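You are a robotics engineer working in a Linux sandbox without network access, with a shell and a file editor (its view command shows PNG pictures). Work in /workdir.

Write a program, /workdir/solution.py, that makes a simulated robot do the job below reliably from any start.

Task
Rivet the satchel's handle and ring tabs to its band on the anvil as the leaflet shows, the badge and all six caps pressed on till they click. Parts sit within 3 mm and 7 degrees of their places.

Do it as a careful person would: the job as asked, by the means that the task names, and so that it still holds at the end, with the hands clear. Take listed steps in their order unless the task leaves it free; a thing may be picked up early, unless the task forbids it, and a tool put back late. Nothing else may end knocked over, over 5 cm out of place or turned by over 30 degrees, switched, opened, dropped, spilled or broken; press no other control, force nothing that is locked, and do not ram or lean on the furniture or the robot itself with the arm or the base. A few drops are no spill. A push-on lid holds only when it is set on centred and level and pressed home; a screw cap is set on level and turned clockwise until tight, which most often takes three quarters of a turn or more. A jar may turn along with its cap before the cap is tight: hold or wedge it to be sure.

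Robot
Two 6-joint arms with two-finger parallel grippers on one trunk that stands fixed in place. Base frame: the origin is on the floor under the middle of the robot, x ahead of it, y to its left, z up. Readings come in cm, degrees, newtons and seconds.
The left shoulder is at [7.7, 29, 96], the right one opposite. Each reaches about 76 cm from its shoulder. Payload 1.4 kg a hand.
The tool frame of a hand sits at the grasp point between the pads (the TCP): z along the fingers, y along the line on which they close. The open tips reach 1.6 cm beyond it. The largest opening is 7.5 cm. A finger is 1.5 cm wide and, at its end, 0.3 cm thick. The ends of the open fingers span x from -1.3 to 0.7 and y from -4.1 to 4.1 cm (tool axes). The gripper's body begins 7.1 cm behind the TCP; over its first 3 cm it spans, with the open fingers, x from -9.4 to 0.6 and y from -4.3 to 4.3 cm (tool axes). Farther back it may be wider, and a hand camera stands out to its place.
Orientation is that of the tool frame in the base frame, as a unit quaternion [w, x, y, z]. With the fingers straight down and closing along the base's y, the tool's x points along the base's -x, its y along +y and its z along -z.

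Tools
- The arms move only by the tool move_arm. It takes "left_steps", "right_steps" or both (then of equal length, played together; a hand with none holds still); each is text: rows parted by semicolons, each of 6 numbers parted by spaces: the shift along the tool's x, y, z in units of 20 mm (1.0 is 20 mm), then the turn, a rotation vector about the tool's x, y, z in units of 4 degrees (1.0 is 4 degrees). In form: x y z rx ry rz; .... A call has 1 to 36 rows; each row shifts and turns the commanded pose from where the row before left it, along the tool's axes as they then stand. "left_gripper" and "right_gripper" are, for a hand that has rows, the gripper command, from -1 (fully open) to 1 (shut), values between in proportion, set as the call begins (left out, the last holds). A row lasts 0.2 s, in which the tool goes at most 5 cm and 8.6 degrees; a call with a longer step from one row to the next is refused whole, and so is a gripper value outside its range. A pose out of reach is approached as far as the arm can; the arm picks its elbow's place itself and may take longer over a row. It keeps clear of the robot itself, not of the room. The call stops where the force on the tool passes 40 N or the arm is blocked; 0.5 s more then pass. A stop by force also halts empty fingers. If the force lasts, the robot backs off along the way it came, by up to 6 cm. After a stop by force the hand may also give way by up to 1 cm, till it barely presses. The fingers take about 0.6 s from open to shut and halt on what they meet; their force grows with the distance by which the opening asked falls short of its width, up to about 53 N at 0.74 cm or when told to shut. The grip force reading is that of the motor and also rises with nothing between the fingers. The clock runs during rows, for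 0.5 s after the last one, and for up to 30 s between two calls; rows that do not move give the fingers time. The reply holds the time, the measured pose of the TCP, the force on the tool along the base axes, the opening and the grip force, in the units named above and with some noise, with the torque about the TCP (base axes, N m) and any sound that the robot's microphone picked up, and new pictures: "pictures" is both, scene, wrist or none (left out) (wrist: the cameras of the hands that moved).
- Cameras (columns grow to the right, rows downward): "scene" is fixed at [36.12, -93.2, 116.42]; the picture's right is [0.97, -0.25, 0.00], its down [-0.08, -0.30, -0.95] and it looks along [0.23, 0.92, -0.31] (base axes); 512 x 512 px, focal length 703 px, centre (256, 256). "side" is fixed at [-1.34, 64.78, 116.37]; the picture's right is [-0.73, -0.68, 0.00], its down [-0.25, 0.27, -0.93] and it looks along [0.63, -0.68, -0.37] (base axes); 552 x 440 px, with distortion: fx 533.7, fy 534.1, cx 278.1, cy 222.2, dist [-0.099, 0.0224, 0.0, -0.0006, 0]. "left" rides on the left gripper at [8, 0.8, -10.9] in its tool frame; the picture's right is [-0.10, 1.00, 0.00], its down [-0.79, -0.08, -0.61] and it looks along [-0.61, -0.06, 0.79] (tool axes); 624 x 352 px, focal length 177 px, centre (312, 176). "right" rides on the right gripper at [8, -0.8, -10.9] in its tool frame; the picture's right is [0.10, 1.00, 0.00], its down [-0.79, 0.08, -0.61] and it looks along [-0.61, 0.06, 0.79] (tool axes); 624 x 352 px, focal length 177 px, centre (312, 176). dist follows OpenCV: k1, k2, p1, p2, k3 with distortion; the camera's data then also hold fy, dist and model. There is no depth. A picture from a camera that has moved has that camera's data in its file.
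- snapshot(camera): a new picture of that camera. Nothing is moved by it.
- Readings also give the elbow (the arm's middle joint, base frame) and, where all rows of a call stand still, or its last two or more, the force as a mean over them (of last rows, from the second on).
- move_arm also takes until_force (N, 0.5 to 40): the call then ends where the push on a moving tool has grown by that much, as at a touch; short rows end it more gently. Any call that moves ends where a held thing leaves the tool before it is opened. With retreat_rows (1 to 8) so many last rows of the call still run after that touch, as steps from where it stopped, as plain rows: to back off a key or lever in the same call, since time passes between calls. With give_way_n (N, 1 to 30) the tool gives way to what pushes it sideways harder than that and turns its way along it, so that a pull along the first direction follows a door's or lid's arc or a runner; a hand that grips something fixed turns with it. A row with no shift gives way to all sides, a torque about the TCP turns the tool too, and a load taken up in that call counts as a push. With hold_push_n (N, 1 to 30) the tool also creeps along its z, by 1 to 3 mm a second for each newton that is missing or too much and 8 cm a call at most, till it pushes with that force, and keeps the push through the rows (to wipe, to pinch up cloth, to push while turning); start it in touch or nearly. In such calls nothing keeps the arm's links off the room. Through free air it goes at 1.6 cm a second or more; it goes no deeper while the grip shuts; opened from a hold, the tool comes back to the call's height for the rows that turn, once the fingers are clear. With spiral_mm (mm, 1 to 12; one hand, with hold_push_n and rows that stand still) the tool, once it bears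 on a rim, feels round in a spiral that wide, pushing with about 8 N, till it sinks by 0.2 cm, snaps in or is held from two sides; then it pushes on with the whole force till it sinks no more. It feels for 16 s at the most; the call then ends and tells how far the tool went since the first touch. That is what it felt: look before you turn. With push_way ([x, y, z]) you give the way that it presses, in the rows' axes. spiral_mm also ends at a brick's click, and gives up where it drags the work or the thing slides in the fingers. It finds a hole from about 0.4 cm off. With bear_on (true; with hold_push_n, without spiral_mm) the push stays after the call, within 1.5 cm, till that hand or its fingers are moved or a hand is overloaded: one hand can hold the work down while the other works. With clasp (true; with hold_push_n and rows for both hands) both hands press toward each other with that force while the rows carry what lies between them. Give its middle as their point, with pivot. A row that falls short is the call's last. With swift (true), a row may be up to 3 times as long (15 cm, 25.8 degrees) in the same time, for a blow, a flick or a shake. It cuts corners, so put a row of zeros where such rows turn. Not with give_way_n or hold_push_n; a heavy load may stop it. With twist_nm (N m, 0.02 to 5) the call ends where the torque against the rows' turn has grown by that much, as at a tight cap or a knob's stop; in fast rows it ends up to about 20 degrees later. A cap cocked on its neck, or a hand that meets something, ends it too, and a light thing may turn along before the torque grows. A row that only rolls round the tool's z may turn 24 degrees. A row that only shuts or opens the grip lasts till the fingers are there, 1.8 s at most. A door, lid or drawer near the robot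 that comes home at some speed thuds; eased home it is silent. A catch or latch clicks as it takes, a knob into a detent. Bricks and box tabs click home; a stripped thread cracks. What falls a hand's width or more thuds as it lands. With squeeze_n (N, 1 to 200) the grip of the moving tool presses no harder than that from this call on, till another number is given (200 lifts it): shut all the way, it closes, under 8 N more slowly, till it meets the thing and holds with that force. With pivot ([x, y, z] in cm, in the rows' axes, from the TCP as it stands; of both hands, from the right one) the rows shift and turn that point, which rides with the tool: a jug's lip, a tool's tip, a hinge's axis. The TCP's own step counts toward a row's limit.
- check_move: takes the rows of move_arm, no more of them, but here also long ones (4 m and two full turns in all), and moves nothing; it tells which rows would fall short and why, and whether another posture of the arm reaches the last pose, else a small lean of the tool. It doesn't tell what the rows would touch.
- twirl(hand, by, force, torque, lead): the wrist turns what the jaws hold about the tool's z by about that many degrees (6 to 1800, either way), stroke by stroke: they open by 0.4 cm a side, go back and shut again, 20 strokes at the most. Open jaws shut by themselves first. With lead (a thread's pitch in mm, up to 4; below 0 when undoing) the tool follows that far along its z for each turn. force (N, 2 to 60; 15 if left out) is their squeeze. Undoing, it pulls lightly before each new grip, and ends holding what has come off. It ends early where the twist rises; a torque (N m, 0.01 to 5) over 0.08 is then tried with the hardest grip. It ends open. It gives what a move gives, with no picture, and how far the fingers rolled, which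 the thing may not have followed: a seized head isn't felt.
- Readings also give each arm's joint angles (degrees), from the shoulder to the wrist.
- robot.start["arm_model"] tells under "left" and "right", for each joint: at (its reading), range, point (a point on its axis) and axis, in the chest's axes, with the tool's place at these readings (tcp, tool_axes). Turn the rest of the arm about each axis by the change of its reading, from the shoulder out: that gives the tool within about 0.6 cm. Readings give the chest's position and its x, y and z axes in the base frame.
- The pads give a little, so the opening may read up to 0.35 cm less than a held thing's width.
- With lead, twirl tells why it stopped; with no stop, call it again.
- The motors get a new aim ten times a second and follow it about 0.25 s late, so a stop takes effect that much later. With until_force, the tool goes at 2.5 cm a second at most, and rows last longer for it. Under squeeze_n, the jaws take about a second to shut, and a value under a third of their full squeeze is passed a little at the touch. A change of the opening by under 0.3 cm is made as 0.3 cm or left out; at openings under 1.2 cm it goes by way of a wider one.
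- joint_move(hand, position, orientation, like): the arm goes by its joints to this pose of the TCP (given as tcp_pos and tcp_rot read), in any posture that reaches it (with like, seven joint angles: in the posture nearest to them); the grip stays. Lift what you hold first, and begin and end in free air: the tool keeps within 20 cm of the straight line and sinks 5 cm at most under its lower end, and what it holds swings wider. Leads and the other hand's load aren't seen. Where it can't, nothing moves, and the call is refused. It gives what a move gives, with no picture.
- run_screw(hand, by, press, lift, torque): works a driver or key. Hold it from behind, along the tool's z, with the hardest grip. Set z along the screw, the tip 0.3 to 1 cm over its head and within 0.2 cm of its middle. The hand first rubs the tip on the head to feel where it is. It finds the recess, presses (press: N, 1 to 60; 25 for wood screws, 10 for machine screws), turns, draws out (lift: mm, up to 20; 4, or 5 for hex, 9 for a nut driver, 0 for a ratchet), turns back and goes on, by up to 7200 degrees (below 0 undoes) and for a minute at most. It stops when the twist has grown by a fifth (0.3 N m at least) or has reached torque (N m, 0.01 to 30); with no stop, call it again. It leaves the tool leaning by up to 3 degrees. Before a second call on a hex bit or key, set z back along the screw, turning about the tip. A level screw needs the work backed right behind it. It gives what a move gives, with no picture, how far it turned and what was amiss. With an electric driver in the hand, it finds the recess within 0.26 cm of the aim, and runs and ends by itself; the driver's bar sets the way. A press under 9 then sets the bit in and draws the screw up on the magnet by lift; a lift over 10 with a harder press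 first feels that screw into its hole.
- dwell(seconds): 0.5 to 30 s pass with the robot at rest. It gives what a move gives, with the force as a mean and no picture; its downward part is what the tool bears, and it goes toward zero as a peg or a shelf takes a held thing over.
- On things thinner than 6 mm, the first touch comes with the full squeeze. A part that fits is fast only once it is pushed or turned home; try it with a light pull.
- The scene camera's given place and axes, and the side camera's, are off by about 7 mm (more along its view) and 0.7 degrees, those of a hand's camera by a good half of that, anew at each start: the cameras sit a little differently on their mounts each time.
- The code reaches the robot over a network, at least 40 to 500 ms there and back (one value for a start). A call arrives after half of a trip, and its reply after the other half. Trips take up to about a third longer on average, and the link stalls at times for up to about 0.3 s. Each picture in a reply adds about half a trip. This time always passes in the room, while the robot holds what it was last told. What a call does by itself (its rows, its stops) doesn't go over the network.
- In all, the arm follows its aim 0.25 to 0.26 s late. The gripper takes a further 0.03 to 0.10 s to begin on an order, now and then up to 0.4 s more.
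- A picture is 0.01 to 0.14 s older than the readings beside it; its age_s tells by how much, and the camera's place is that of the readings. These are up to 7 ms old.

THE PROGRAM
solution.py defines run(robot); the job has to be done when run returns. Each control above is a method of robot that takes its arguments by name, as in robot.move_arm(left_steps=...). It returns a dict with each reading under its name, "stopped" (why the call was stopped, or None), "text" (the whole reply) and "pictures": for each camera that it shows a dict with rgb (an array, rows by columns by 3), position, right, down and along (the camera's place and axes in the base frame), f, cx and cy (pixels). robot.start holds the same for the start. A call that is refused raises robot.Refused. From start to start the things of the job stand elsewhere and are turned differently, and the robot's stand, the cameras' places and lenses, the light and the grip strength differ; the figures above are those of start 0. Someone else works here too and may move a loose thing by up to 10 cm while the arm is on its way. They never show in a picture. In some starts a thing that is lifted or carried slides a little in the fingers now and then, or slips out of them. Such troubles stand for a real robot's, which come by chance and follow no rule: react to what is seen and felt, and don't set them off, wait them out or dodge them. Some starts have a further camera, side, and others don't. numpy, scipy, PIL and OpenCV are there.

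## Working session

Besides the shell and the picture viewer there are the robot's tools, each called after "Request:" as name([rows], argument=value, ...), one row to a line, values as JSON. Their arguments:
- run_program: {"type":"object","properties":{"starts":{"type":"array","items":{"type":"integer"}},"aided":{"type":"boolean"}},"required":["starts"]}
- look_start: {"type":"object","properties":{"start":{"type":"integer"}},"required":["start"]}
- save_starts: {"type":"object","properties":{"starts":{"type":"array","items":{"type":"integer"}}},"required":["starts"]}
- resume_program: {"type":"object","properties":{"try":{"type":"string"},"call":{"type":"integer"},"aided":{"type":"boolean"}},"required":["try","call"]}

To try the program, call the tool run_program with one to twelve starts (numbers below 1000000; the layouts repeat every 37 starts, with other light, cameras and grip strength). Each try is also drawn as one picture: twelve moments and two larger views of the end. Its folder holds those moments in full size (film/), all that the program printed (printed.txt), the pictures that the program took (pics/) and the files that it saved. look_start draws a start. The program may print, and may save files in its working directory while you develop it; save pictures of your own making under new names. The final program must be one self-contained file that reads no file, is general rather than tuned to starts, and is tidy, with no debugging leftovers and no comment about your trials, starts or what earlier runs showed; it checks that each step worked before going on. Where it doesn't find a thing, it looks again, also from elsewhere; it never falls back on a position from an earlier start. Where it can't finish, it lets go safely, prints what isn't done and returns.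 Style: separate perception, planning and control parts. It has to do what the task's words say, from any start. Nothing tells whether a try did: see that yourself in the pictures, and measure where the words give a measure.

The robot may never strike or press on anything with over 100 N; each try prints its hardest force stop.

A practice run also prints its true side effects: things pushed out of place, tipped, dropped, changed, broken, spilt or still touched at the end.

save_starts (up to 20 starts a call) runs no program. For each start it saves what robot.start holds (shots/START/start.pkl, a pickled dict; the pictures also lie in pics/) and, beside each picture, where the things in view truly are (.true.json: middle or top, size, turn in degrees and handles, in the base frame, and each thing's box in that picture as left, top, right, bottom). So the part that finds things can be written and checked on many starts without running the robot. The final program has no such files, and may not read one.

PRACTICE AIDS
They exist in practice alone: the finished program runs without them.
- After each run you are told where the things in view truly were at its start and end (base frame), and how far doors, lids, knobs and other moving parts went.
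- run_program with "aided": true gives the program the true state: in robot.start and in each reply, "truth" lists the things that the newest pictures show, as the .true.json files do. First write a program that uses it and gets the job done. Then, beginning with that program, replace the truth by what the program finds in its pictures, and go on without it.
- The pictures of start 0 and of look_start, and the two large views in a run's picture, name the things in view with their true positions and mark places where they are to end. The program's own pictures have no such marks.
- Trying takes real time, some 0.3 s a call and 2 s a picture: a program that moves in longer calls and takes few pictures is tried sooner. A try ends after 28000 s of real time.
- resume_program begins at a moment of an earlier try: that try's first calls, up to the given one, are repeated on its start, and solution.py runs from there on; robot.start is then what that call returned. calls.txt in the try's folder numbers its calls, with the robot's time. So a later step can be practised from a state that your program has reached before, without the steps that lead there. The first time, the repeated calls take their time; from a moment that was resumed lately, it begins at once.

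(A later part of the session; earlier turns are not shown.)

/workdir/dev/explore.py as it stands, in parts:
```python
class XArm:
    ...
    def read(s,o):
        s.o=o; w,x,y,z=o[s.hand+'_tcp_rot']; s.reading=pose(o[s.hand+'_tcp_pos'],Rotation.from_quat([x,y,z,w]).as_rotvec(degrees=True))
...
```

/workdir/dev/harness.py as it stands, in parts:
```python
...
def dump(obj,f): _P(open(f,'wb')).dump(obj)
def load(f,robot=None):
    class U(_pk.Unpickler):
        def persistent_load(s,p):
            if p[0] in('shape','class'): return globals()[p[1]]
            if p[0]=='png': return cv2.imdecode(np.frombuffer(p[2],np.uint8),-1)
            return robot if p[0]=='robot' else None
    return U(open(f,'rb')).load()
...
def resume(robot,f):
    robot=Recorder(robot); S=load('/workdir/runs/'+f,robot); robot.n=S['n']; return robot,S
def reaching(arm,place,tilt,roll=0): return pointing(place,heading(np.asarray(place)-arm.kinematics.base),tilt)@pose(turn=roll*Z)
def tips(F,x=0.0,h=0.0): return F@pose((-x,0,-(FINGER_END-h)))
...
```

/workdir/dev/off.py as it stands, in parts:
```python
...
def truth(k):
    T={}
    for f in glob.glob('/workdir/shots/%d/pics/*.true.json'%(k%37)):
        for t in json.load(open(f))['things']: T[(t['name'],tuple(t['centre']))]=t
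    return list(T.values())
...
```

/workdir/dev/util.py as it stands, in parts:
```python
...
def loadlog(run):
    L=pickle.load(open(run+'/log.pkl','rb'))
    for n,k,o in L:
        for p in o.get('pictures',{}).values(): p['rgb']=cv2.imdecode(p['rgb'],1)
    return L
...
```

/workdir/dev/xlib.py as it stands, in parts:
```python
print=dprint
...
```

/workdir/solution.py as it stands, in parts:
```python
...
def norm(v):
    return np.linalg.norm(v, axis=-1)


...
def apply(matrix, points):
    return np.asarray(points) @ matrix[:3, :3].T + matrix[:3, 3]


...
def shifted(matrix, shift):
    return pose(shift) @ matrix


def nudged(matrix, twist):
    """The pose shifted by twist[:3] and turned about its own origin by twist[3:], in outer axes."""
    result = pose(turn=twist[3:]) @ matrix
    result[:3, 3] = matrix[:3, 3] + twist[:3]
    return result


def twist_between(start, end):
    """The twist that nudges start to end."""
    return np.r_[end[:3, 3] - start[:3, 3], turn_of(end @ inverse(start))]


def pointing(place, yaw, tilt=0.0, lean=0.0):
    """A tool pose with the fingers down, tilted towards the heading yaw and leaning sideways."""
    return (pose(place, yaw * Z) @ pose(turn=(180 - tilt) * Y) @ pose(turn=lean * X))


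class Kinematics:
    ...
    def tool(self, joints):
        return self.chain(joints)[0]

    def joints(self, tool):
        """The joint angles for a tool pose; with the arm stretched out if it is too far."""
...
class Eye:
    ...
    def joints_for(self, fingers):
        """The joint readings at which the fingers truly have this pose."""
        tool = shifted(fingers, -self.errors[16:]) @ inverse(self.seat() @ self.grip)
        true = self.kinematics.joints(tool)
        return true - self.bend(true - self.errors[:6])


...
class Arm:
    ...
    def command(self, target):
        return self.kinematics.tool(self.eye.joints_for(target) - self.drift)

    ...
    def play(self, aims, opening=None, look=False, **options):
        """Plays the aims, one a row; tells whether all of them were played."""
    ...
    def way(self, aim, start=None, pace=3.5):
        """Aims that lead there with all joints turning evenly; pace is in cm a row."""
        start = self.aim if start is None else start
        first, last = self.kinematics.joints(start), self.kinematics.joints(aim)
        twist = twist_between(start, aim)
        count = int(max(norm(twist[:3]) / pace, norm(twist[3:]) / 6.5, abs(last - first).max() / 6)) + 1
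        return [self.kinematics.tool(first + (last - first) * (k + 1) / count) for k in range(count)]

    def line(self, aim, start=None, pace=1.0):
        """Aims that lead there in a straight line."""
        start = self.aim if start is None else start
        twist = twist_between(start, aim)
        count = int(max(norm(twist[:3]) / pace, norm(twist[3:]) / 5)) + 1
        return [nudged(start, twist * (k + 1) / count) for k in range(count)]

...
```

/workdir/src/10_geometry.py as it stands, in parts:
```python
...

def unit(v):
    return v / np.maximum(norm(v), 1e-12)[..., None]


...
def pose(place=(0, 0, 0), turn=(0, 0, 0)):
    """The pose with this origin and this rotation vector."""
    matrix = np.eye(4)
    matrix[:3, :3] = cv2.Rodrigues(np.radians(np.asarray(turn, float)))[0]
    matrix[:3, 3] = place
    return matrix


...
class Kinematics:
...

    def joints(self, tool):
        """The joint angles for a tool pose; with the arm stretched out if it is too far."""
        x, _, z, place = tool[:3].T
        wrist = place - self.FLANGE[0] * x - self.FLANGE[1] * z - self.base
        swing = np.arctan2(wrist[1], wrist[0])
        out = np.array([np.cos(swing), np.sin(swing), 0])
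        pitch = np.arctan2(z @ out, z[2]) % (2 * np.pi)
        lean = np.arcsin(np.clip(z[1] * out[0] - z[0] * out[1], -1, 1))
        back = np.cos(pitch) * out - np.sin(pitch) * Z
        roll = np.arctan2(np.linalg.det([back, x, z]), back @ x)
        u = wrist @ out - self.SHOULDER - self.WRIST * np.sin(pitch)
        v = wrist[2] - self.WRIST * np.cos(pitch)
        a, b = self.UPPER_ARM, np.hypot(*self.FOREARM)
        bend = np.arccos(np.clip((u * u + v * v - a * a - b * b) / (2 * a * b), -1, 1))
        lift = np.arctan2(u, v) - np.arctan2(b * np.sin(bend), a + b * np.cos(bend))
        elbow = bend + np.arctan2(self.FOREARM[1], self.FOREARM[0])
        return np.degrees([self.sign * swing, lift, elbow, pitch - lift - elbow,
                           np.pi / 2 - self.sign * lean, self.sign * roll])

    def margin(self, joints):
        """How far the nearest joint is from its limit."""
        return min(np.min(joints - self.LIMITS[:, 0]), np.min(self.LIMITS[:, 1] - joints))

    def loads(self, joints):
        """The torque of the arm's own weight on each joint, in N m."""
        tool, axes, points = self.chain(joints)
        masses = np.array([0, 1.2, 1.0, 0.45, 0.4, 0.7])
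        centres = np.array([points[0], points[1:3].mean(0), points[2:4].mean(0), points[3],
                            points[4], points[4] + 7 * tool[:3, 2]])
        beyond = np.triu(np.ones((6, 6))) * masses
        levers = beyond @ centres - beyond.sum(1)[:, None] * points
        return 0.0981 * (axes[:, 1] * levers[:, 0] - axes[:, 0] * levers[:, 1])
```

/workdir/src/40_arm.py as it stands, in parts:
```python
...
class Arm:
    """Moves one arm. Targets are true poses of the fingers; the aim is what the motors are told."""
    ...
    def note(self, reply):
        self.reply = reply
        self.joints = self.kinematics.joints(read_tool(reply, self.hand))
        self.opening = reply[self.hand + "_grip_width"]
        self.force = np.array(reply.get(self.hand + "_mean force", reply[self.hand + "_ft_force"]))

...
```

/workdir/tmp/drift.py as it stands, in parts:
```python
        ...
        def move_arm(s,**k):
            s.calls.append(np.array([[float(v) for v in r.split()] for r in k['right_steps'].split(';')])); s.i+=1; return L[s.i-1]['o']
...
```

```bash
cd /workdir && cat dev/harness.py dev/xlib.py dev/x1.py dev/x2.py dev/off.py dev/util.py; ls runs; ls start0/pics
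```

```text
# ---- dev harness ----
import pickle as _pk, os as _os, time as _time, traceback as _tb, glob as _glob
np.set_printoptions(precision=2,suppress=True,linewidth=200)
class Recorder:
    def __init__(s, robot, n0=0):
        s.r = robot; s.start = robot.start; s.Refused = robot.Refused; s.log = [('start', {}, s.slim(robot.start))]; s.n=n0
    def slim(s, o):
        o = dict(o); o['pictures'] = {k: dict(v, rgb=cv2.imencode('.png', v['rgb'])[1]) for k, v in o.get('pictures', {}).items()}
        return o
    def __getattr__(s, name):
        if name.startswith('__'): raise AttributeError(name)
        f = getattr(s.r, name)
        def call(**k):
            s.n+=1
            try: o = f(**k)
            except s.Refused as e:
                s.log.append((name, k, {'refused': str(e)})); raise
            s.log.append((name, k, s.slim(o))); return o
        return call
    def save(s): _pk.dump(s.log, open('log.pkl', 'wb'))
def _shapes(): return {k:v for k,v in globals().items() if isinstance(v,Shape) and k.isupper()}
class _P(_pk.Pickler):
    def persistent_id(s,o):
        if isinstance(o,Shape):
            for k,v in _shapes().items():
                if v is o: return ('shape',k)
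        if isinstance(o,type) and globals().get(o.__name__) is o and o.__module__==Eye.__module__: return ('class',o.__name__)
        if isinstance(o,Recorder): return ('robot',)
        if isinstance(o,np.ndarray) and o.shape[:2]==(352,624):
            if o.dtype!=np.uint8: return ('none',)
            return ('png',id(o),cv2.imencode('.png',o)[1].tobytes())
        if isinstance(o,np.ndarray) and o.size>300000: return ('none',)
def dump(obj,f): _P(open(f,'wb')).dump(obj)
def load(f,robot=None):
    class U(_pk.Unpickler):
        def persistent_load(s,p):
            if p[0] in('shape','class'): return globals()[p[1]]
            if p[0]=='png': return cv2.imdecode(np.frombuffer(p[2],np.uint8),-1)
            return robot if p[0]=='robot' else None
    return U(open(f,'rb')).load()
View.__getstate__=lambda s:dict(s.__dict__,channels={})
def resume(robot,f):
    robot=Recorder(robot); S=load('/workdir/runs/'+f,robot); robot.n=S['n']; return robot,S
def reaching(arm,place,tilt,roll=0): return pointing(place,heading(np.asarray(place)-arm.kinematics.base),tilt)@pose(turn=roll*Z)
def tips(F,x=0.0,h=0.0): return F@pose((-x,0,-(FINGER_END-h)))
def said(a): return [l for l in a.reply['text'].split('\n') if not l.startswith(('left','right','chest','time')) or 'reach' in l]
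import builtins as _b
def dprint(*a,**k):
    with open('dev.txt','a') as f: _b.print(*a,file=f,**k)
print=dprint
VV=[]
def look(a,B,tag='',quiet=False):
    a.play([a.aim]*2,look=True); v=a.view()
    for r in (3,2,1.5): adjust([trace(v,B[0],r,B)],views=[v],tolerance=r/2.5)
    a.drift=v.slack.copy(); VV.append(v)
    if not quiet: print(len(VV)-1,tag,'F',a.force,'w',a.opening,a.reply[a.hand+'_grasp_force'],said(a))
    return v
def stand_report(a,B,ps,us):
    an=B[0]; c=apply(an.pose,(np.mean(us),0,5.5)); vs=[]
    a.play(a.way(a.command(reaching(a,c+3*Z,20))),opening=7.5)
    for tilt,roll in((30,0),(20,65),(20,-65)):
        a.play(a.way(a.command(reaching(a,c+1.5*Z,tilt,roll)))); vs.append(look(a,B,quiet=True))
    for p,u in zip(ps,us):
        p.pose=an.pose@pose((u,0,2.42)); p.expect((.2,.2,.1,6,6,0)); q=refine(p,vs,ps,(2.5,2,1.5,1.5)); m=inverse(an.pose)@p.pose
        print('post',u,'base',m[:3,3]-(u,0,2.5),'tip',apply(m,(0,0,1.5))[:2]-(u,0),'tilt %.1f q %.2f'%(angle_between(m[:3,2],Z),q))

TOUR={'right':[(30,-20,96,20,0,0),(40,-10,92,10,0,0),(48,-13,89,20,14,0),(42,-10,87,70,5,0),(42,-27,88,80,5,0),(36,-18,90,30,0,24),(36,-16,89,20,0,-24),(38,-14,88,-45,0,0),(25,-12,88,0,-8,0),(27,-28,88,-10,0,0)],
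      'left':[(30,18,96,-20,0,0),(40,10,92,-10,0,0),(48,13,89,-20,14,0),(42,10,87,-70,5,0),(44,29,88,-70,5,0),(36,18,90,-30,0,-24),(36,16,89,-20,0,24),(38,20,88,45,0,0),(25,12,88,0,-8,0),(29,32,88,10,0,0)]}
def park(a): a.play(a.way(pointing((24,42*-a.kinematics.sign,98),20*-a.kinematics.sign)))
def run(robot):
    robot=Recorder(robot)
    A={h:Arm(robot,h) for h in('left','right')}; V=[]; park(A['left'])
    for h in('right','left'):
        a=A[h]
        for x,y,z,*r in TOUR[h]:
            T=pointing((x,y,z),*r); a.play(a.way(T)+[T]*2,look=True); V.append(a.view())
        park(a); fit_fingers(a.eye,V[-10:])
    eyes=[a.eye for a in A.values()]; flat=(1,1,0,0,0,4)
    marks,S=calibrate_on_spots(V); an=Body(ANVIL,Plan(V,.25,(22,-36),(72,42)).search(*PATTERNS[ANVIL])[0][1],flat); refine(an,V,reaches=(4,3))
    for r in (3,2,1.5): adjust(S+[trace(v,an,r,noise=1) for v in V],[an]+marks,V,eyes,tolerance=r/3)
    P=Plan(V,.2); B=[an]
    for sh,n in((BLOCK,1),(BAND,1),(HANDLE,1),(TAB,2),(BADGE,1)):
        for sc,F in P.search(*PATTERNS[sh],n): B.append(Body(sh,F,flat))
    band=B[2].pose; side=np.sign(band[1,1]); B[6].pose[2,3]=75.42; B[6].expect(flat); badge=B[6].pose
    B+=[Body(STRIP,band@pose((0,6.7*side,0)),flat),Body(RACK,band@pose((0,3.25*side,-2)),flat),Body(STAND,badge@pose((0,0,-1.42)),flat)]
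    for b in B[1:]: refine(b,V,B,(4,3,2))
    big=[B[0],B[1],B[2],B[3],B[7]]
    for r in (2,1.5): adjust(S+[trace(v,b,r,B,noise=1) for v in V for b in big],big+marks,V,eyes,tolerance=r/3)
    for b in B[4:7]+B[8:]: refine(b,V,B,(2,1.5))
    R=find_rivets(V,B[:2],B[:8])
    for b in B+R: print(b.shape.name,b.place,round(heading(b.pose[:3,0])),round(b.pose[2,2],1))
    dump(dict(A=A,V=V,B=B,R=R,n=robot.n),'state.pkl'); print('n',robot.n)
    robot.save()
def run(robot):
    robot,S=resume(robot,'011_start4/state.pkl'); B=S['B']; an=B[0]; R=[]
    for h,u,tilt,roll in(('right',-4,20,0),('right',-4,0,80),('right',0,35,-30),('left',5,20,0)):
        a=S['A'][h]; K=a.kinematics
        if h=='left': S['A']['right'].play(S['A']['right'].way(pointing((24,-42,98),-20)))
        T=tips(reaching(a,apply(an.pose,(u,0,2.5)),tilt,roll),.6)
        a.play(a.way(a.command(shifted(T,8*Z))),opening=0); a.play(a.line(a.command(shifted(T,.2*Z))))
        for k in range(14):
            c=shifted(a.aim,-.3*Z+.08*np.r_[a.force[:2],0]*(k>1)); a.play([c]*5)
            R.append((h,K.joints(a.aim),a.joints,a.force,np.array(a.reply[h+'_ft_torque'])))
            if k%3==1: print(h,k,(a.fingers-T)[:3,3],(a.aim-a.command(T))[:3,3],a.force,K.joints(a.aim)-a.joints)
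            if a.force[2]>26: break
        a.play(a.line(a.command(shifted(T,8*Z))))
    _pk.dump(R,open('R.pkl','wb'))
import sys; sys.path.insert(0,'/workdir/dev')
from util import *
for f in sorted(glob.glob('/workdir/src/*.py')): exec(compile(open(f).read(),f,'exec'))
def getviews(run):
    L=loadlog(run); st=L[0][2]; eyes={h:Eye(h,st) for h in('left','right')}
    V=[View(eyes[h],o) for n,k,o in L[1:] for h in o.get('pictures',{}) if h in eyes]
    return L,eyes,V
def truth(k):
    T={}
    for f in glob.glob('/workdir/shots/%d/pics/*.true.json'%(k%37)):
        for t in json.load(open(f))['things']: T[(t['name'],tuple(t['centre']))]=t
    return list(T.values())
def rect(v,T,ea,eb,res,ch=None):
    A,B=np.meshgrid(np.arange(ea[0],ea[1],res)+res/2,np.arange(eb[1],eb[0],-res)-res/2)
    uv=v.project(apply(T,np.dstack([A,B,0*A])))
    return sample(v.raw if ch is None else v.channel(ch),uv,cv2.INTER_CUBIC),sample(v.clear,uv,cv2.INTER_NEAREST)
S9=[0,1,2,3,4,5,8,14,17,22,28,35]
def draw(v,bodies,s=3,box=None,blockers=(),found=True,reach=2):
    im=zoom(v.raw,s).copy(); U=[]
    for b in bodies:
        for look,P,uv,n in outline_samples(v,b,blockers):
            U.append(uv)
            for p in uv: cv2.circle(im,tuple(((p+.5)*s-.5).round().astype(int)),0 if s<6 else 1,(255,0,0),-1)
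    if box is not None:
        if np.isscalar(box):
            c=np.vstack(U).mean(0) if U else v.project(outer_frame(v,bodies[0])[:3,3]); c=np.clip(c,box,[624-box,352-box]); box=(c[0]-box,c[1]-box,c[0]+box,c[1]+box)
        x0,y0,x1,y1=[int(a)*s for a in box]; im=im[y0:y1,x0:x1]
    return im
def calib(V):
    eyes=list({v.eye:0 for v in V})
    marks,S=calibrate_on_spots(V); A=Body(ANVIL,Plan(V,.25,(22,-36),(72,42)).search(*PATTERNS[ANVIL])[0][1],(1,1,.0,0,0,2))
    for r in (4,3): adjust([trace(v,A,r) for v in V],[A],tolerance=r/2)
    for r in (3,2,1.5,1.5):
        T=[trace(v,A,r,noise=1) for v in V]; adjust(S+T,[A]+marks,V,eyes,tolerance=r/3)
    return A,marks,S,T
def facing(v,o,ext,res,ch=None):
    d=unit(o-v.camera[:3,3]); a=unit(np.cross(d,Z)); b=np.cross(a,d)
    return rect(v,frame(o,a,b,-d),(-ext,ext),(-ext,ext),res,ch)[0]
def nearest(V,p,k):
    return sorted([v for v in V if v.shows(p+np.array([[1,1,0],[-1,-1,0],[1,-1,1],[-1,1,1]])*.7).all()],key=lambda v:-v.scale(p))[:k]
def loadC(k):
    C=pickle.load(open('/workdir/tmp/C.pkl','rb'))[k]; L,eyes,V=getviews('/workdir/runs/010_start%d'%k)
    for h in eyes: eyes[h].errors=C['errors'][h]; eyes[h].grip=C['grip'][h]
    for v,s in zip(V,C['slack']): v.slack=s; v.update()
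    return eyes,V,Body(ANVIL,C['anvil'],(1,1,0,0,0,2))
def tr(k,name): return [t for t in truth(k) if name in t['name']]
def blend(V,F,ea,eb,res,power=6,top=None):
    A,B=np.meshgrid(np.arange(ea[0],ea[1],res)+res/2,np.arange(eb[1],eb[0],-res)-res/2); P=apply(F,np.dstack([A,B,0*A])); tot=wt=0
    for v in V:
        uv=v.project(P); d=v.camera[:3,3]-P; w=sample(cv2.erode(v.clear,np.ones((5,5))),uv,cv2.INTER_NEAREST)*(v.scale(P)/10*np.clip(unit(d)@F[:3,2],0,1))**power*(((P-v.camera[:3,3])@v.camera[:3,2])>2)
        tot=tot+w[...,None]*sample(v.channel('rgb'),uv,cv2.INTER_CUBIC); wt=wt+w
    return tot/np.maximum(wt,1e-12)[...,None]
def ticks(im,ea,eb,res):
    im=np.ascontiguousarray(im)
    for a in range(int(np.ceil(ea[0])),int(ea[1])+1):
        x=int((a-ea[0])/res); cv2.line(im,(x,0),(x,6 if a%5 else 14),(255,255,0))
    for b in range(int(np.ceil(eb[0])),int(eb[1])+1):
        y=int((eb[1]-b)/res); cv2.line(im,(0,y),(6 if b else 14,y),(255,255,0))
    return im
SHAPES={s.name:s for s in (ANVIL,STRIP,BAND,RACK,HANDLE,TAB,BADGE,STAND,POST,CAP,BLOCK)}
def loadB(k):
    eyes,V,A=loadC(k); C=pickle.load(open('/workdir/tmp/C.pkl','rb'))[k]
    return eyes,V,[Body(SHAPES[n],p,s) for n,p,s in C['bodies']]
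def infront(v,b,sc=5): return b.shape.radius>5 or (v.shows(b.place) and v.scale(b.place)>sc and (b.place-v.camera[:3,3])@v.camera[:3,2]>3)
exec(open('/workdir/dev/harness.py').read())
import pickle, cv2, numpy as np, glob, json, os, sys, time
np.set_printoptions(precision=3,suppress=True,linewidth=170)
def loadlog(run):
    L=pickle.load(open(run+'/log.pkl','rb'))
    for n,k,o in L:
        for p in o.get('pictures',{}).values(): p['rgb']=cv2.imdecode(p['rgb'],1)
    return L
def tile(ims,cols):
    h=max(i.shape[0] for i in ims); w=max(i.shape[1] for i in ims)
    ims=[np.pad(i if i.ndim==3 else np.dstack([i]*3),((0,h-i.shape[0]+1),(0,w-i.shape[1]+1),(0,0))) for i in ims]
    ims+=[np.zeros_like(ims[0])]*(-len(ims)%cols)
    return np.vstack([np.hstack(ims[i:i+cols]) for i in range(0,len(ims),cols)])
def out(im,f='tmp/a.png'): cv2.imwrite('/workdir/'+f,im[...,::-1] if im.ndim==3 else im)
def u8(a,lo=0,hi=1): return np.clip((a-lo)/(hi-lo)*255,0,255).astype(np.uint8)
def zoom(im,s): return cv2.resize(im,None,fx=s,fy=s,interpolation=cv2.INTER_CUBIC)
def label(im,t): im=np.ascontiguousarray(im); cv2.putText(im,str(t),(2,11),0,.4,(255,255,0),1); return im
003_start8
004_start0
005_start0
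006_start0
006_start5
007_start0
008_start5
009_start0
009_start1
009_start14
009_start17
009_start2
009_start22
009_start28
009_start3
009_start35
009_start4
009_start5
009_start8
010_start2
010_start22
010_start4
011_start4
012_start4
013_start4
014_start4
015_start4
000_left.json
000_left.png
000_right.json
000_right.png
000_scene.json
000_scene.png
000_side.json
000_side.png
```

View /workdir/start0/pics/000_scene.png

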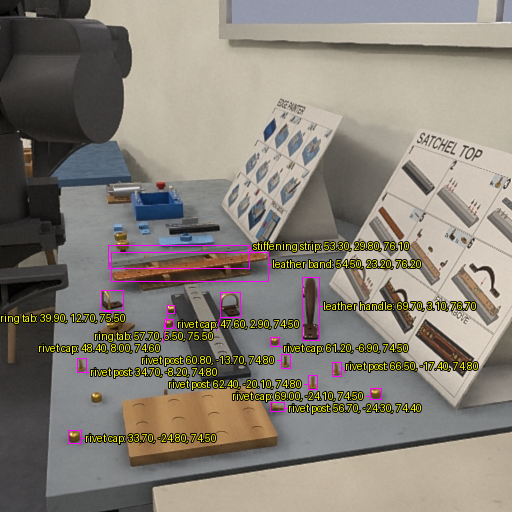

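```bash
cd /workdir && ls runs/015_start4 runs/014_start4 runs/014_start4/film; cat runs/014_start4/dev.txt | head -50; cat runs/011_start4/dev.txt; python3 -c "
import sys; sys.path.insert(0,'dev')
from off import *
L=loadlog('runs/011_start4'); print(L[5][2]['text']); print([k for k in L[5][2]])
for t in truth(4): print(t['name'],t['centre'],t.get('size'),t.get('yaw',t.get('turn')))
"
```

```text
runs/014_start4:
calls.txt
dev.txt
film
film.png
pics
printed.txt
solution.py
state.pkl

runs/014_start4/film:
00_59s.png
01_78s.png
02_92s.png
03_110s.png
04_132s.png
05_164s.png
06_194s.png
07_217s.png
08_266s.png
09_318s.png
10_353s.png
11_409s.png

runs/015_start4:
R.pkl
calls.txt
dev.txt
film
film.png
printed.txt
solution.py
post 0 settled [0.   0.   0.16]
  pressed [-0.01  0.08 -0.18] [-0.43 -0.46  2.35]
  dithered [ 0.02  0.08 -0.18] [-0.77 -1.26  0.73]
  dithered [ 0.11 -0.03 -0.28] [0.02 0.27 1.5 ]
3 pressed F [-0.84 -0.59  1.27] w 0.3 32.4 []
  err [-0.    0.03 -0.23]
post 1 settled [0.02 0.01 0.24]
  spiral [ 0.01  0.34 -4.15] [-1.46 -1.    4.31] 20.0 None ['the right tool went since the first touch: [0.06, 0.05, 0.0]']
8 pressed F [-2.19 -2.13  4.69] w 0.0 8.2 []
  err [ 0.15  0.14 -4.13]
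post 2 settled [-0.04  0.03  0.05]
  pressed [0.01 0.07 0.05] [-0.68 -0.68  5.34]
  dithered [0.25 0.14 0.04] [-1.15 -0.35  4.79]
  dithered [0.27 0.22 0.03] [-1.13 -0.36  4.38]
13 pressed F [-1.07 -0.51  3.91] w 0.33 31.4 []
  err [0.21 0.21 0.05]
post 3 settled [-0.13 -0.05 -0.04]
  spiral [-0.07 -0.03 -0.16] [-1.03 -0.16  4.97] 17.599999999999966 None ['the right tool went since the first touch: [-0.02, -0.01, -0.02]']
18 pressed F [-0.93 -0.13  5.45] w 0.33 33.3 []
  err [-0.05 -0.12 -0.18]
post 4 settled [0.17 0.   0.21]
  pressed [0.18 0.07 0.08] [-0.13 -0.05  0.08]
  dithered [-0.15  0.04 -0.32] [ 0.6   0.28 -0.22]
  dithered [-0.06  0.07 -0.2 ] [ 0.23  0.08 -0.19]
23 pressed F [0.04 0.27 0.04] w 0.33 33.1 []
  err [-0.07 -0.03 -0.25]
post 5 settled [ 0.04 -0.1   0.14]
  spiral [-0.02  0.23 -0.06] [-1.13 -1.42  5.33] 16.799999999999955 None ['the right tool went since the first touch: [-0.03, 0.3, -0.2]']
28 pressed F [-1.65 -2.    5.13] w 0.33 30.2 []
  err [ 0.02  0.09 -0.09]
post 12.1 base [ 0.1  -0.03 -0.07] tip [ 0.08 -0.08] tilt 2.0 q 0.87
post 9.6 base [ 0.04  0.07 -0.12] tip [-0.    0.05] tilt 1.7 q 0.10
post 7.5 base [ 0.13 -0.06  0.09] tip [ 0.15 -0.11] tilt 2.1 q 0.42
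post -7.5 base [-0.04 -0.02 -0.09] tip [-0.02 -0.09] tilt 2.7 q 0.92
post -9.6 base [-0.1   0.03 -0.18] tip [-0.13  0.1 ] tilt 3.1 q 0.14
post -12.1 base [-0.04  0.01 -0.1 ] tip [-0.01  0.06] tilt 2.3 q 0.85
191
time_s: 12.9
left_tcp_pos: [23.98, 42.02, 98.23]
left_tcp_rot: [0.002, -0.174, 0.985, 0.001]
left_ft_force: [0.6, -0.1, 0.1]
left_mean force: [0.4, 0.22, 0.31]
left_ft_torque: [0.02, 0.01, 0.04]
left_grip_width: 7.5
left_grasp_force: 0.1
left_joint angles: [-31.4, -3.1, 0.0, 107.1, 75.7, 90.0, -11.4]
left_elbow: [6.5, 30.32, 122.42]
right_tcp_pos: [41.93, -10.09, 87.0]
right_tcp_rot: [0.034, -0.571, 0.82, 0.025]
right_ft_force: [0.1, 0.2, 0.6]
right_mean force: [0.82, 0.46, -0.2]
right_ft_torque: [0.0, 0.01, 0.02]
right_grip_width: 7.5
right_grasp_force: 0.1
right_joint angles: [31.5, 38.0, 0.0, 78.3, 59.8, 86.9, -38.1]
right_elbow: [21.6, -20.5, 116.8]
right joints allow a turn about the tool's z of: [160.0, -80.0]
chest position: [-0.0, 0.0, 96.0]
chest axes: [[1.0, 0.0, 0.0], [0.0, 1.0, 0.0], [0.0, 0.0, 1.0]]
['stopped', 'text', 'time_s', 'left_tcp_pos', 'left_tcp_rot', 'left_ft_force', 'left_mean force', 'left_ft_torque', 'left_grip_width', 'left_grasp_force', 'left_joint angles', 'left_elbow', 'right_tcp_pos', 'right_tcp_rot', 'right_ft_force', 'right_mean force', 'right_ft_torque', 'right_grip_width', 'right_grasp_force', 'right_joint angles', 'right_elbow', "right joints allow a turn about the tool's z of", 'chest position', 'chest axes', 'truth', 'pictures']
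stiffening strip [47.9, 24.6, 76.1] [26.8, 2.8, 0.2] -12.0
leather band [46.5, 18.0, 76.2] [28.4, 4.0, 0.3] -12.0
rivet post [32.1, -9.2, 74.8] [1.1, 1.1, 1.6] 42.0
rivet post [53.7, -29.2, 74.8] [1.1, 1.1, 1.6] 164.0
rivet post [58.3, -28.6, 74.8] [1.1, 1.1, 1.6] 136.0
rivet post [43.7, -26.7, 76.0] [1.1, 1.1, 1.6] 90.0
rivet post [28.6, -22.9, 74.8] [1.1, 1.1, 1.6] -14.0
rivet post [50.6, -26.6, 74.8] [1.1, 1.1, 1.6] 11.0
leather handle [60.0, -12.8, 76.7] [21.2, 2.4, 5.6] 90.0
ring tab [30.5, -31.5, 75.5] [2.9, 3.1, 3.0] 86.0
ring tab [36.1, 8.5, 75.5] [2.9, 3.1, 3.0] -14.0
rivet cap [40.2, -21.5, 74.5] [1.2, 1.2, 1.0] -1.0
rivet cap [54.4, -13.8, 74.5] [1.2, 1.2, 1.0] -117.0
rivet cap [34.0, -14.3, 74.5] [1.2, 1.2, 1.0] 100.0
rivet cap [52.9, -23.0, 74.5] [1.2, 1.2, 1.0] -72.0
rivet cap [37.5, -17.2, 74.5] [1.2, 1.2, 1.0] 142.0cat: runs/011_start4/dev.txt: No such file or directory
```

```bash
cd /workdir
cat > dev/x2.py <<'E'
def run(robot):
    robot,S=resume(robot,'011_start4/state.pkl'); B=S['B']; an=B[0]; R=[]
    a=S['A']['right']; K=a.kinematics; rng=np.random.default_rng(0)
    T=tips(pointing(apply(an.pose,(0,0,7)),90),.0)
    for mode in ('cart','joint.7','joint1','joint.4'):
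      for rep in range(3):
        T1=shifted(T,rng.normal(size=3)*[2,2,0])
        a.play(a.way(a.command(shifted(T1,3*Z))),opening=2.8); a.play(a.line(a.command(T1))+[a.command(T1)])
        E=[]; g=np.zeros(6)
        for k in range(14):
            W=shifted(T1,-.15*Z*max(k-3,0)); want=a.eye.joints_for(W)-a.drift; d=want-a.joints; q0=a.joints; a0=K.joints(a.aim)
            if mode=='cart':
                e=twist_between(a.fingers,W); aim=nudged(a.aim,.8*e*[1,1,1,.5,.5,.5])
            else:
                aim=K.tool(want+g+float(mode[5:])*a.FRICTION*np.tanh(d/.04))
            a.play([aim]*3); R.append((mode,a0,K.joints(a.aim),q0,a.joints,want))
            if mode!='cart': g+=.4*(want-a.joints)
            E.append(twist_between(W,a.fingers))
        E=np.array(E); print(mode,'lat',norm(E[:,:2])*10,'z',E[3:,2].mean().round(2),'rot',abs(E[3:,3:]).max(0))
    _pk.dump(R,open('R.pkl','wb'))
E
cat > mk.sh <<'E'
#!/bin/sh
cd /workdir; cat src/*.py dev/harness.py "$@" > solution.py; python3 -m py_compile solution.py
E
chmod +x mk.sh; ./mk.sh dev/xlib.py dev/x2.py
```

```text
(no output)
```

Request:
resume_program(try="011_start4", call=23, aided=true)

```text
start 4: the program ran to its end; ended at 295 s after 192 calls; force stops 0; side effects: none; picture: runs/016_start4/film.png
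truly, at the start (base frame, cm): stiffening strip middle [47.9, 24.6, 76.1], turned -12.0 degrees; leather band middle [46.5, 18.0, 76.2], turned -12.0 degrees; rivet post middle [32.1, -9.2, 74.8], turned 42.0 degrees; rivet post middle [53.7, -29.2, 74.8], turned 164.0 degrees; rivet post middle [58.3, -28.6, 74.8], turned 136.0 degrees; rivet post middle [43.7, -26.7, 76.0], turned 90.0 degrees; rivet post middle [28.6, -22.9, 74.8], turned -14.0 degrees; rivet post middle [50.6, -26.6, 74.8], turned 11.0 degrees; leather handle middle [60.0, -12.8, 76.7], turned 90.0 degrees; ring tab middle [30.5, -31.5, 75.5], turned 86.0 degrees; ring tab middle [36.1, 8.5, 75.5], turned -14.0 degrees; rivet cap middle [40.2, -21.5, 74.5], turned -1.0 degrees; rivet cap middle [54.4, -13.8, 74.5], turned -117.0 degrees; rivet cap middle [34.0, -14.3, 74.5], turned 100.0 degrees; rivet cap middle [52.9, -23.0, 74.5], turned -72.0 degrees; rivet cap middle [37.5, -17.2, 74.5], turned 142.0 degrees
truly, at the end (base frame, cm): stiffening strip middle [47.9, 24.6, 76.1], turned -12.0 degrees; leather band middle [46.5, 18.0, 76.2], turned -12.0 degrees; rivet post middle [32.1, -9.2, 74.8], turned 42.0 degrees; rivet post middle [53.7, -29.2, 74.8], turned 164.0 degrees; rivet post middle [58.3, -28.6, 74.8], turned 136.0 degrees; rivet post middle [43.7, -26.7, 76.0], turned 90.0 degrees; rivet post middle [28.6, -22.9, 74.8], turned -14.0 degrees; rivet post middle [50.6, -26.6, 74.8], turned 11.0 degrees; leather handle middle [60.0, -12.8, 76.7], turned 90.0 degrees; ring tab middle [30.5, -31.5, 75.5], turned 86.0 degrees; ring tab middle [36.1, 8.5, 75.5], turned -14.0 degrees; rivet cap middle [40.2, -21.5, 74.5], turned -1.0 degrees; rivet cap middle [54.4, -13.8,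 74.5], turned -117.0 degrees; rivet cap middle [34.0, -14.3, 74.5], turned 100.0 degrees; rivet cap middle [52.9, -23.0, 74.5], turned -72.0 degrees; rivet cap middle [37.5, -17.2, 74.5], turned 142.0 degrees
```

```bash
cd /workdir; cat runs/016_start4/dev.txt; python3 -c "
import pickle,numpy as np
np.set_printoptions(precision=2,suppress=True,linewidth=170)
R=pickle.load(open('runs/016_start4/R.pkl','rb'))
for m,a0,a1,q0,q1,w in R[14:28]+R[84:98]: print(m,'da',a1-a0,'dq',q1-q0,'lag',a1-q1)
"
```

```text
cart lat [0.15 0.15 1.23 1.54 1.48 3.6  1.41 1.23 2.33 0.53 0.82 0.43 1.12 0.73] z 0.05 rot [0.32 0.44 0.09]
cart lat [0.37 0.52 0.47 0.47 1.83 1.5  0.41 0.59 0.36 0.69 0.19 0.84 0.6  0.92] z 0.04 rot [0.39 0.19 0.24]
cart lat [10.69 10.22 10.62  7.85  8.92  7.71  8.19  9.7   9.74  8.71  6.7   8.69  8.9   7.28] z 0.03 rot [0.64 1.05 0.23]
joint.7 lat [0.57 0.23 0.58 1.75 1.42 0.39 0.12 0.22 1.05 3.18 1.07 2.88 0.72 0.76] z 0.02 rot [0.54 0.64 0.25]
joint.7 lat [1.   1.18 2.42 0.21 0.68 0.87 0.38 1.03 0.55 1.3  1.11 0.4  1.17 1.64] z 0.03 rot [0.35 0.33 0.25]
joint.7 lat [1.3  0.9  1.32 2.37 0.19 0.03 0.4  0.15 0.5  0.51 0.85 1.06 0.96 0.7 ] z -0.0 rot [0.3  0.25 0.39]
joint1 lat [2.03 0.78 1.57 1.65 1.85 1.04 1.29 2.32 2.5  1.47 1.13 0.75 2.79 1.56] z 0.05 rot [0.32 1.05 0.4 ]
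joint1 lat [1.67 0.37 0.88 0.8  0.15 1.1  2.14 3.35 1.85 1.46 0.53 1.78 1.95 1.36] z -0.0 rot [0.41 0.59 0.56]
joint1 lat [0.4  2.16 1.88 1.47 1.3  0.29 0.45 2.28 1.74 1.98 2.86 1.6  1.26 1.19] z 0.03 rot [0.21 0.71 0.41]
joint.4 lat [2.31 0.63 0.52 0.26 1.58 1.33 0.82 0.43 0.44 0.74 1.11 0.46 1.53 0.72] z -0.01 rot [0.27 0.33 0.24]
joint.4 lat [2.62 0.16 0.92 0.69 0.82 0.69 0.4  0.68 0.9  0.58 0.22 0.27 0.19 0.97] z 0.01 rot [0.36 0.23 0.25]
joint.4 lat [0.49 0.62 1.07 0.77 0.75 1.09 1.42 1.76 1.45 1.37 1.4  1.09 0.45 1.09] z 0.04 rot [0.39 0.34 0.25]
cart da [-0.11  0.26 -0.28  0.01 -0.04 -0.15] dq [-0.17  0.33 -0.55  0.14 -0.13 -0.18] lag [-0.1   0.26 -0.09 -0.09 -0.02 -0.22]
cart da [ 0.02 -0.06  0.26 -0.16  0.02 -0.02] dq [ 0.03  0.06  0.11 -0.17 -0.    0.03] lag [-0.11  0.14  0.06 -0.09 -0.   -0.27]
cart da [-0.02 -0.11  0.16 -0.02  0.02 -0.05] dq [ 0.01 -0.07  0.13 -0.06 -0.    0.01] lag [-0.15  0.1   0.1  -0.05  0.01 -0.34]
cart da [-0.03 -0.04  0.03  0.04  0.02 -0.06] dq [0. 0. 0. 0. 0. 0.] lag [-0.18  0.06  0.13 -0.01  0.03 -0.4 ]
cart da [-0.03 -0.01  0.25 -0.21  0.02 -0.06] dq [-0.04 -0.14  1.06 -0.58  0.08 -0.12] lag [-0.18  0.19 -0.68  0.36 -0.03 -0.34]
cart da [ 0.01  0.4  -0.87  0.36 -0.02  0.01] dq [ 0.06  0.5  -2.    1.14  0.03 -0.02] lag [-0.23  0.1   0.45 -0.42 -0.09 -0.32]
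cart da [-0.03 -0.22  1.41 -1.16 -0.03 -0.  ] dq [-0.02 -0.06  1.19 -1.01  0.03 -0.02] lag [-0.23 -0.05  0.68 -0.56 -0.15 -0.29]
cart da [-0.01 -0.05  0.53 -0.48 -0.04  0.02] dq [-0.06 -0.02  0.67 -0.66  0.   -0.06] lag [-0.18 -0.09  0.53 -0.39 -0.19 -0.21]
cart da [ 0.04  0.01  0.17 -0.19 -0.05  0.07] dq [ 0.05  0.1  -0.2   0.1  -0.    0.05] lag [-0.19 -0.18  0.91 -0.67 -0.24 -0.19]
cart da [-0.    0.01  0.43 -0.44 -0.04  0.03] dq [-0.04 -0.16  0.92 -0.76  0.   -0.04] lag [-0.15 -0.01  0.42 -0.36 -0.28 -0.11]
cart da [ 0.03  0.17 -0.08 -0.09 -0.05  0.06] dq [-0.    0.    0.01 -0.1  -0.14 -0.  ] lag [-0.11  0.15  0.32 -0.35 -0.19 -0.05]
cart da [ 0.02  0.17  0.16 -0.3   0.01  0.05] dq [ 0.02 -0.04  0.68 -0.81 -0.28  0.02] lag [-0.11  0.36 -0.2   0.17  0.09 -0.02]
cart da [-0.03  0.15 -0.03 -0.02  0.12 -0.  ] dq [ 0.04  0.23 -0.23  0.28  0.3   0.04] lag [-0.19  0.28 -0.   -0.14 -0.09 -0.07]
cart da [-0.03  0.21 -0.02 -0.2  -0.    0.  ] dq [ 0.01  0.24  0.18 -0.28 -0.08 -0.16] lag [-0.22  0.26 -0.21 -0.06 -0.01  0.09]
joint1 da [ 0.14  0.37 -0.3   0.23  0.21  0.29] dq [ 0.14 -1.43  3.13 -1.65  0.35  0.47] lag [ 0.2   2.22 -4.22  2.19 -0.09  0.1 ]
joint1 da [ 0.01  0.78 -1.66  0.83 -0.59 -0.68] dq [-0.05  0.51 -2.39  1.31 -0.68 -0.7 ] lag [ 0.27  2.49 -3.48  1.71  0.01  0.12]
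joint1 da [ 0.06  0.53 -0.6   0.25  0.66  0.81] dq [ 0.04  0.48  0.56 -0.3   0.36  0.69] lag [ 0.28  2.54 -4.64  2.27  0.3   0.24]
joint1 da [ 0.02  0.09 -0.32  0.12 -0.14 -0.67] dq [ 0.03 -0.93  1.63 -0.85  0.21 -0.45] lag [ 0.27  3.55 -6.59  3.24 -0.05  0.02]
joint1 da [-0.02  0.36 -0.43  0.02 -0.43  0.71] dq [ 0.11 -1.03  2.84 -1.91 -0.14  0.59] lag [ 0.14  4.94 -9.87  5.17 -0.34  0.14]
joint1 da [-0.28  0.73 -1.36  0.62  0.02 -0.73] dq [-0.17  0.5  -1.17  0.58 -0.13 -0.49] lag [  0.03   5.17 -10.06   5.21  -0.2   -0.1 ]
joint1 da [ 0.33 -0.56  1.49 -0.9   0.48  0.67] dq [ 0.26  1.85 -4.1   2.07  0.31  0.59] lag [ 0.1   2.76 -4.47  2.23 -0.03 -0.02]
joint1 da [-0.36 -0.93  1.57 -1.14 -0.58 -0.77] dq [-0.12 -1.17  2.42 -1.7  -0.08 -0.61] lag [-0.14  3.   -5.32  2.79 -0.53 -0.18]
joint1 da [ 0.02  1.16  0.15 -0.15 -0.07  0.68] dq [-0.14  1.36  0.84 -0.48 -0.5   0.17] lag [ 0.02  2.8  -6.01  3.12 -0.09  0.34]
joint1 da [ 0.31 -1.6   0.87 -0.57  0.64 -0.15] dq [ 0.09 -1.97  0.73 -0.38  0.52  0.1 ] lag [ 0.24  3.16 -5.87  2.92  0.03  0.09]
joint1 da [-0.1   0.99  0.68 -0.54 -0.57 -0.47] dq [ 0.03  0.9   0.76 -0.65 -0.4  -0.3 ] lag [ 0.11  3.24 -5.95  3.04 -0.15 -0.08]
joint1 da [-0.12 -1.36  0.88 -0.6   0.58  0.67] dq [-0.14 -1.4   1.25 -0.57  0.1   0.19] lag [ 0.13  3.28 -6.32  3.01  0.34  0.4 ]
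joint1 da [ 0.26  1.05 -0.38 -0.45  0.05 -0.08] dq [ 0.09  0.99 -1.56  0.17  0.27  0.25] lag [ 0.3   3.34 -5.14  2.39  0.11  0.07]
joint1 da [-0.04 -1.    1.69 -0.52 -0.57 -0.59] dq [ 0.11  0.02  0.53 -0.02 -0.37 -0.55] lag [ 0.16  2.31 -3.98  1.89 -0.09  0.03]
```

```bash
cd /workdir && cat > dev/x2.py <<'E'
def run(robot):
    robot,S=resume(robot,'011_start4/state.pkl'); B=S['B']; an=B[0]; R=[]
    a=S['A']['right']; K=a.kinematics; rng=np.random.default_rng(0)
    T=reaching(a,(40,-12,92),15)
    for step,rows,still,opt in ((.03,1,0,{}),(.03,6,0,{}),(.1,1,0,{}),(.1,1,3,{}),(.1,4,0,{}),(.3,1,0,{}),(.01,12,0,{}),(.1,1,0,dict(until_force=20)),(.1,1,0,dict(give_way_n=25))):
        a.play(a.way(shifted(T,3*Z))); a.play(a.line(T)+[T]); E=[];Q=[]; t=a.reply['time_s']
        for k in range(20):
            aims=[shifted(a.aim,-step*Z*(i+1)) for i in range(rows)]
            if step<.025:
                a.note(robot.move_arm(right_steps=';'.join(['0 0 %g 0 0 0'%(step/2)]*rows))); a.aim=a.aim@pose(step*rows*Z)
            else: a.play(aims+aims[-1:]*still,**opt)
            E.append(twist_between(a.aim,K.tool(a.joints))); Q.append(K.joints(a.aim)-a.joints)
        E=np.array(E);Q=np.array(Q); print(step,rows,still,opt,'t',round((a.reply['time_s']-t)/20,2),'E',E.mean(0)[:3],E.std(0)[:3],'lag',Q.mean(0),Q.std(0)); R.append((E,Q))
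    _pk.dump(R,open('R.pkl','wb'))
E
./mk.sh dev/xlib.py dev/x2.py
```

```text
(no output)
```

Request:
resume_program(try="011_start4", call=23, aided=true)

```text
start 4: the program ran to its end; ended at 317 s after 198 calls; force stops 0; side effects: none; picture: runs/017_start4/film.png
truly, at the start (base frame, cm): stiffening strip middle [47.9, 24.6, 76.1], turned -12.0 degrees; leather band middle [46.5, 18.0, 76.2], turned -12.0 degrees; rivet post middle [32.1, -9.2, 74.8], turned 42.0 degrees; rivet post middle [53.7, -29.2, 74.8], turned 164.0 degrees; rivet post middle [58.3, -28.6, 74.8], turned 136.0 degrees; rivet post middle [43.7, -26.7, 76.0], turned 90.0 degrees; rivet post middle [28.6, -22.9, 74.8], turned -14.0 degrees; rivet post middle [50.6, -26.6, 74.8], turned 11.0 degrees; leather handle middle [60.0, -12.8, 76.7], turned 90.0 degrees; ring tab middle [30.5, -31.5, 75.5], turned 86.0 degrees; ring tab middle [36.1, 8.5, 75.5], turned -14.0 degrees; rivet cap middle [40.2, -21.5, 74.5], turned -1.0 degrees; rivet cap middle [54.4, -13.8, 74.5], turned -117.0 degrees; rivet cap middle [34.0, -14.3, 74.5], turned 100.0 degrees; rivet cap middle [52.9, -23.0, 74.5], turned -72.0 degrees; rivet cap middle [37.5, -17.2, 74.5], turned 142.0 degrees
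truly, at the end (base frame, cm): stiffening strip middle [47.9, 24.6, 76.1], turned -12.0 degrees; leather band middle [46.5, 18.0, 76.2], turned -12.0 degrees; rivet post middle [32.1, -9.2, 74.8], turned 42.0 degrees; rivet post middle [53.7, -29.2, 74.8], turned 164.0 degrees; rivet post middle [58.3, -28.6, 74.8], turned 136.0 degrees; rivet post middle [43.7, -26.7, 76.0], turned 90.0 degrees; rivet post middle [28.6, -22.9, 74.8], turned -14.0 degrees; rivet post middle [50.6, -26.6, 74.8], turned 11.0 degrees; leather handle middle [60.0, -12.8, 76.7], turned 90.0 degrees; ring tab middle [30.5, -31.5, 75.5], turned 86.0 degrees; ring tab middle [36.1, 8.5, 75.5], turned -14.0 degrees; rivet cap middle [40.2, -21.5, 74.5], turned -1.0 degrees; rivet cap middle [54.4, -13.8, 74.5], turned -117.0 degrees; rivet cap middle [34.0, -14.3, 74.5], turned 100.0 degrees; rivet cap middle [52.9, -23.0, 74.5], turned -72.0 degrees; rivet cap middle [37.5, -17.2, 74.5], turned 142.0 degrees
```

```bash
cd /workdir && cat runs/017_start4/dev.txt; python3 -c "
import pickle,numpy as np
np.set_printoptions(precision=2,suppress=True,linewidth=170)
R=pickle.load(open('runs/017_start4/R.pkl','rb'))
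for i in (0,2,6): print(R[i][1].T[:4])
"
```

```text
0.03 1 0 {} t 0.8 E [-0.06  0.14  0.16] [0.03 0.04 0.08] lag [-0.14  0.08  0.27 -0.31  0.19 -0.04] [0.05 0.06 0.13 0.11 0.04 0.04]
0.03 6 0 {} t 1.8 E [-0.03  0.11  0.17] [0.05 0.03 0.06] lag [-0.11  0.14  0.19 -0.21  0.13  0.02] [0.05 0.11 0.14 0.08 0.04 0.04]
0.1 1 0 {} t 0.8 E [-0.01  0.07  0.2 ] [0.04 0.05 0.09] lag [-0.04  0.13  0.27 -0.31  0.14  0.08] [0.06 0.13 0.16 0.14 0.03 0.03]
0.1 1 3 {} t 1.4 E [-0.06  0.05  0.15] [0.04 0.03 0.04] lag [-0.06  0.25 -0.   -0.12  0.15  0.12] [0.06 0.07 0.13 0.07 0.03 0.05]
0.1 4 0 {} t 1.39 E [-0.    0.06  0.22] [0.05 0.05 0.05] lag [-0.03  0.26  0.14 -0.21  0.14  0.09] [0.07 0.1  0.16 0.12 0.02 0.05]
0.3 1 0 {} t 0.8 E [-0.01  0.09  0.23] [0.04 0.04 0.06] lag [-0.07  0.22  0.22 -0.25  0.13  0.03] [0.06 0.08 0.14 0.11 0.02 0.05]
0.01 12 0 {} t 3.01 E [-0.06  0.04  0.12] [0.04 0.03 0.08] lag [-0.05  0.15  0.06 -0.17  0.14  0.09] [0.04 0.09 0.13 0.14 0.05 0.05]
0.1 1 0 {'until_force': 20} t 0.81 E [-0.01  0.09  0.18] [0.08 0.05 0.06] lag [-0.07  0.11  0.24 -0.23  0.13  0.01] [0.05 0.17 0.33 0.18 0.04 0.04]
0.1 1 0 {'give_way_n': 25} t 0.8 E [0.04 0.   0.09] [0.04 0.02 0.04] lag [ 0.08  0.07  0.1  -0.05  0.18  0.17] [0.03 0.05 0.13 0.1  0.02 0.03]
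[[-0.21 -0.21 -0.18 -0.15 -0.13 -0.1  -0.12 -0.11 -0.09 -0.09 -0.04 -0.24 -0.14 -0.19 -0.19 -0.19 -0.09 -0.09 -0.14 -0.12]
 [ 0.19  0.22  0.15  0.16  0.03  0.02  0.04  0.1   0.02  0.02  0.08  0.1   0.02  0.02  0.03  0.03  0.06  0.07  0.07  0.11]
 [ 0.37  0.41  0.33  0.39  0.47  0.31  0.38  0.31  0.32  0.38  0.06 -0.01  0.06  0.13  0.19  0.24  0.19  0.25  0.31  0.28]
 [-0.36 -0.42 -0.38 -0.45 -0.54 -0.24 -0.32 -0.31 -0.37 -0.44 -0.29 -0.13 -0.11 -0.19 -0.26 -0.3  -0.18 -0.25 -0.3  -0.31]]
[[-0.17  0.   -0.02  0.02 -0.03 -0.04  0.05 -0.02 -0.19 -0.09 -0.06 -0.   -0.01  0.02 -0.01 -0.05 -0.   -0.05 -0.04 -0.16]
 [ 0.07 -0.08 -0.03 -0.11 -0.06  0.06  0.04  0.1   0.1   0.13  0.09  0.12  0.17  0.2   0.28  0.29  0.32  0.27  0.26  0.3 ]
 [ 0.06  0.23  0.17  0.2   0.33  0.31  0.4   0.22  0.4   0.49  0.67  0.45  0.3   0.21 -0.02  0.04  0.26  0.15  0.24  0.32]
 [-0.06 -0.08 -0.21 -0.26 -0.34 -0.29 -0.26 -0.25 -0.43 -0.44 -0.68 -0.49 -0.39 -0.34 -0.21 -0.14 -0.39 -0.24 -0.32 -0.44]]
[[-0.14 -0.06  0.01 -0.02 -0.06 -0.05 -0.03 -0.08 -0.06 -0.03  0.02 -0.02 -0.08 -0.03 -0.08 -0.1  -0.03 -0.07 -0.04 -0.02]
 [ 0.15  0.17  0.19  0.19  0.08  0.08  0.09  0.22  0.05  0.18  0.32  0.25  0.13 -0.1   0.1   0.2   0.17  0.1   0.21  0.23]
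 [-0.29 -0.1   0.02 -0.13 -0.13  0.1   0.16  0.09  0.18  0.2   0.17  0.21  0.14  0.16  0.1   0.18  0.1   0.04  0.03 -0.1 ]
 [ 0.08 -0.13 -0.27  0.02  0.12 -0.22 -0.18 -0.23 -0.3  -0.3  -0.42 -0.17 -0.2  -0.13 -0.27 -0.3  -0.33 -0.07 -0.05 -0.06]]
```

```bash
cd /workdir
python3 - <<'E'
import re
s=open('src/10_geometry.py').read()
a=s.index('    def joints(self, tool):'); b=s.index('    def loads(self')
s=s[:a]+'''    def joints(self, tool):
        """The joint angles for one or many tool poses; with the arm stretched out if too far."""
        x, _, z, place = np.moveaxis(tool[..., :3, :], -1, 0)
        wrist = place - self.FLANGE[0] * x - self.FLANGE[1] * z - self.base
        swing = np.arctan2(wrist[..., 1], wrist[..., 0])
        out = np.stack([np.cos(swing), np.sin(swing), 0 * swing], -1)
        pitch = np.arctan2(dot(z, out), z[..., 2]) % (2 * np.pi)
        lean = np.arcsin(np.clip(z[..., 1] * out[..., 0] - z[..., 0] * out[..., 1], -1, 1))
        back = np.cos(pitch)[..., None] * out - np.sin(pitch)[..., None] * Z
        roll = np.arctan2(dot(np.cross(back, x), z), dot(back, x))
        u = dot(wrist, out) - self.SHOULDER - self.WRIST * np.sin(pitch)
        v = wrist[..., 2] - self.WRIST * np.cos(pitch)
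        a, b = self.UPPER_ARM, np.hypot(*self.FOREARM)
        bend = np.arccos(np.clip((u * u + v * v - a * a - b * b) / (2 * a * b), -1, 1))
        lift = np.arctan2(u, v) - np.arctan2(b * np.sin(bend), a + b * np.cos(bend))
        elbow = bend + np.arctan2(self.FOREARM[1], self.FOREARM[0])
        return np.degrees(np.stack([self.sign * swing, lift, elbow, pitch - lift - elbow,
                                    np.pi / 2 - self.sign * lean, self.sign * roll], -1))

    def margins(self, joints):
        """How far each joint is from its limits."""
        return np.minimum(joints - self.LIMITS[:, 0], self.LIMITS[:, 1] - joints)

'''+s[b:]
s=s.replace('''def unit(v):''','''def dot(a, b):
    return np.sum(a * b, -1)


def unit(v):''')
open('src/10_geometry.py','w').write(s)
E
cat > tmp/t.py <<'E'
import sys; sys.path.insert(0,'/workdir/dev')
from off import *
print=_b.print
for k in range(37):
    T=truth(k); o=[]
    for t in T:
        if t['name'] in('leather band','leather handle','ring tab') or 'badge' in t['name']: o.append('%s %.0f,%.0f/%.0f'%(t['name'].split()[-1][:4],*t['centre'][:2],t.get('yaw',t.get('turn',0))))
    print(k,' | '.join(o))
print(T[0])
E
python3 tmp/t.py
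```

```text
Traceback (most recent call last):
  File "/workdir/tmp/t.py", line 3, in <module>
    print=_b.print
          ^^
NameError: name '_b' is not defined
```

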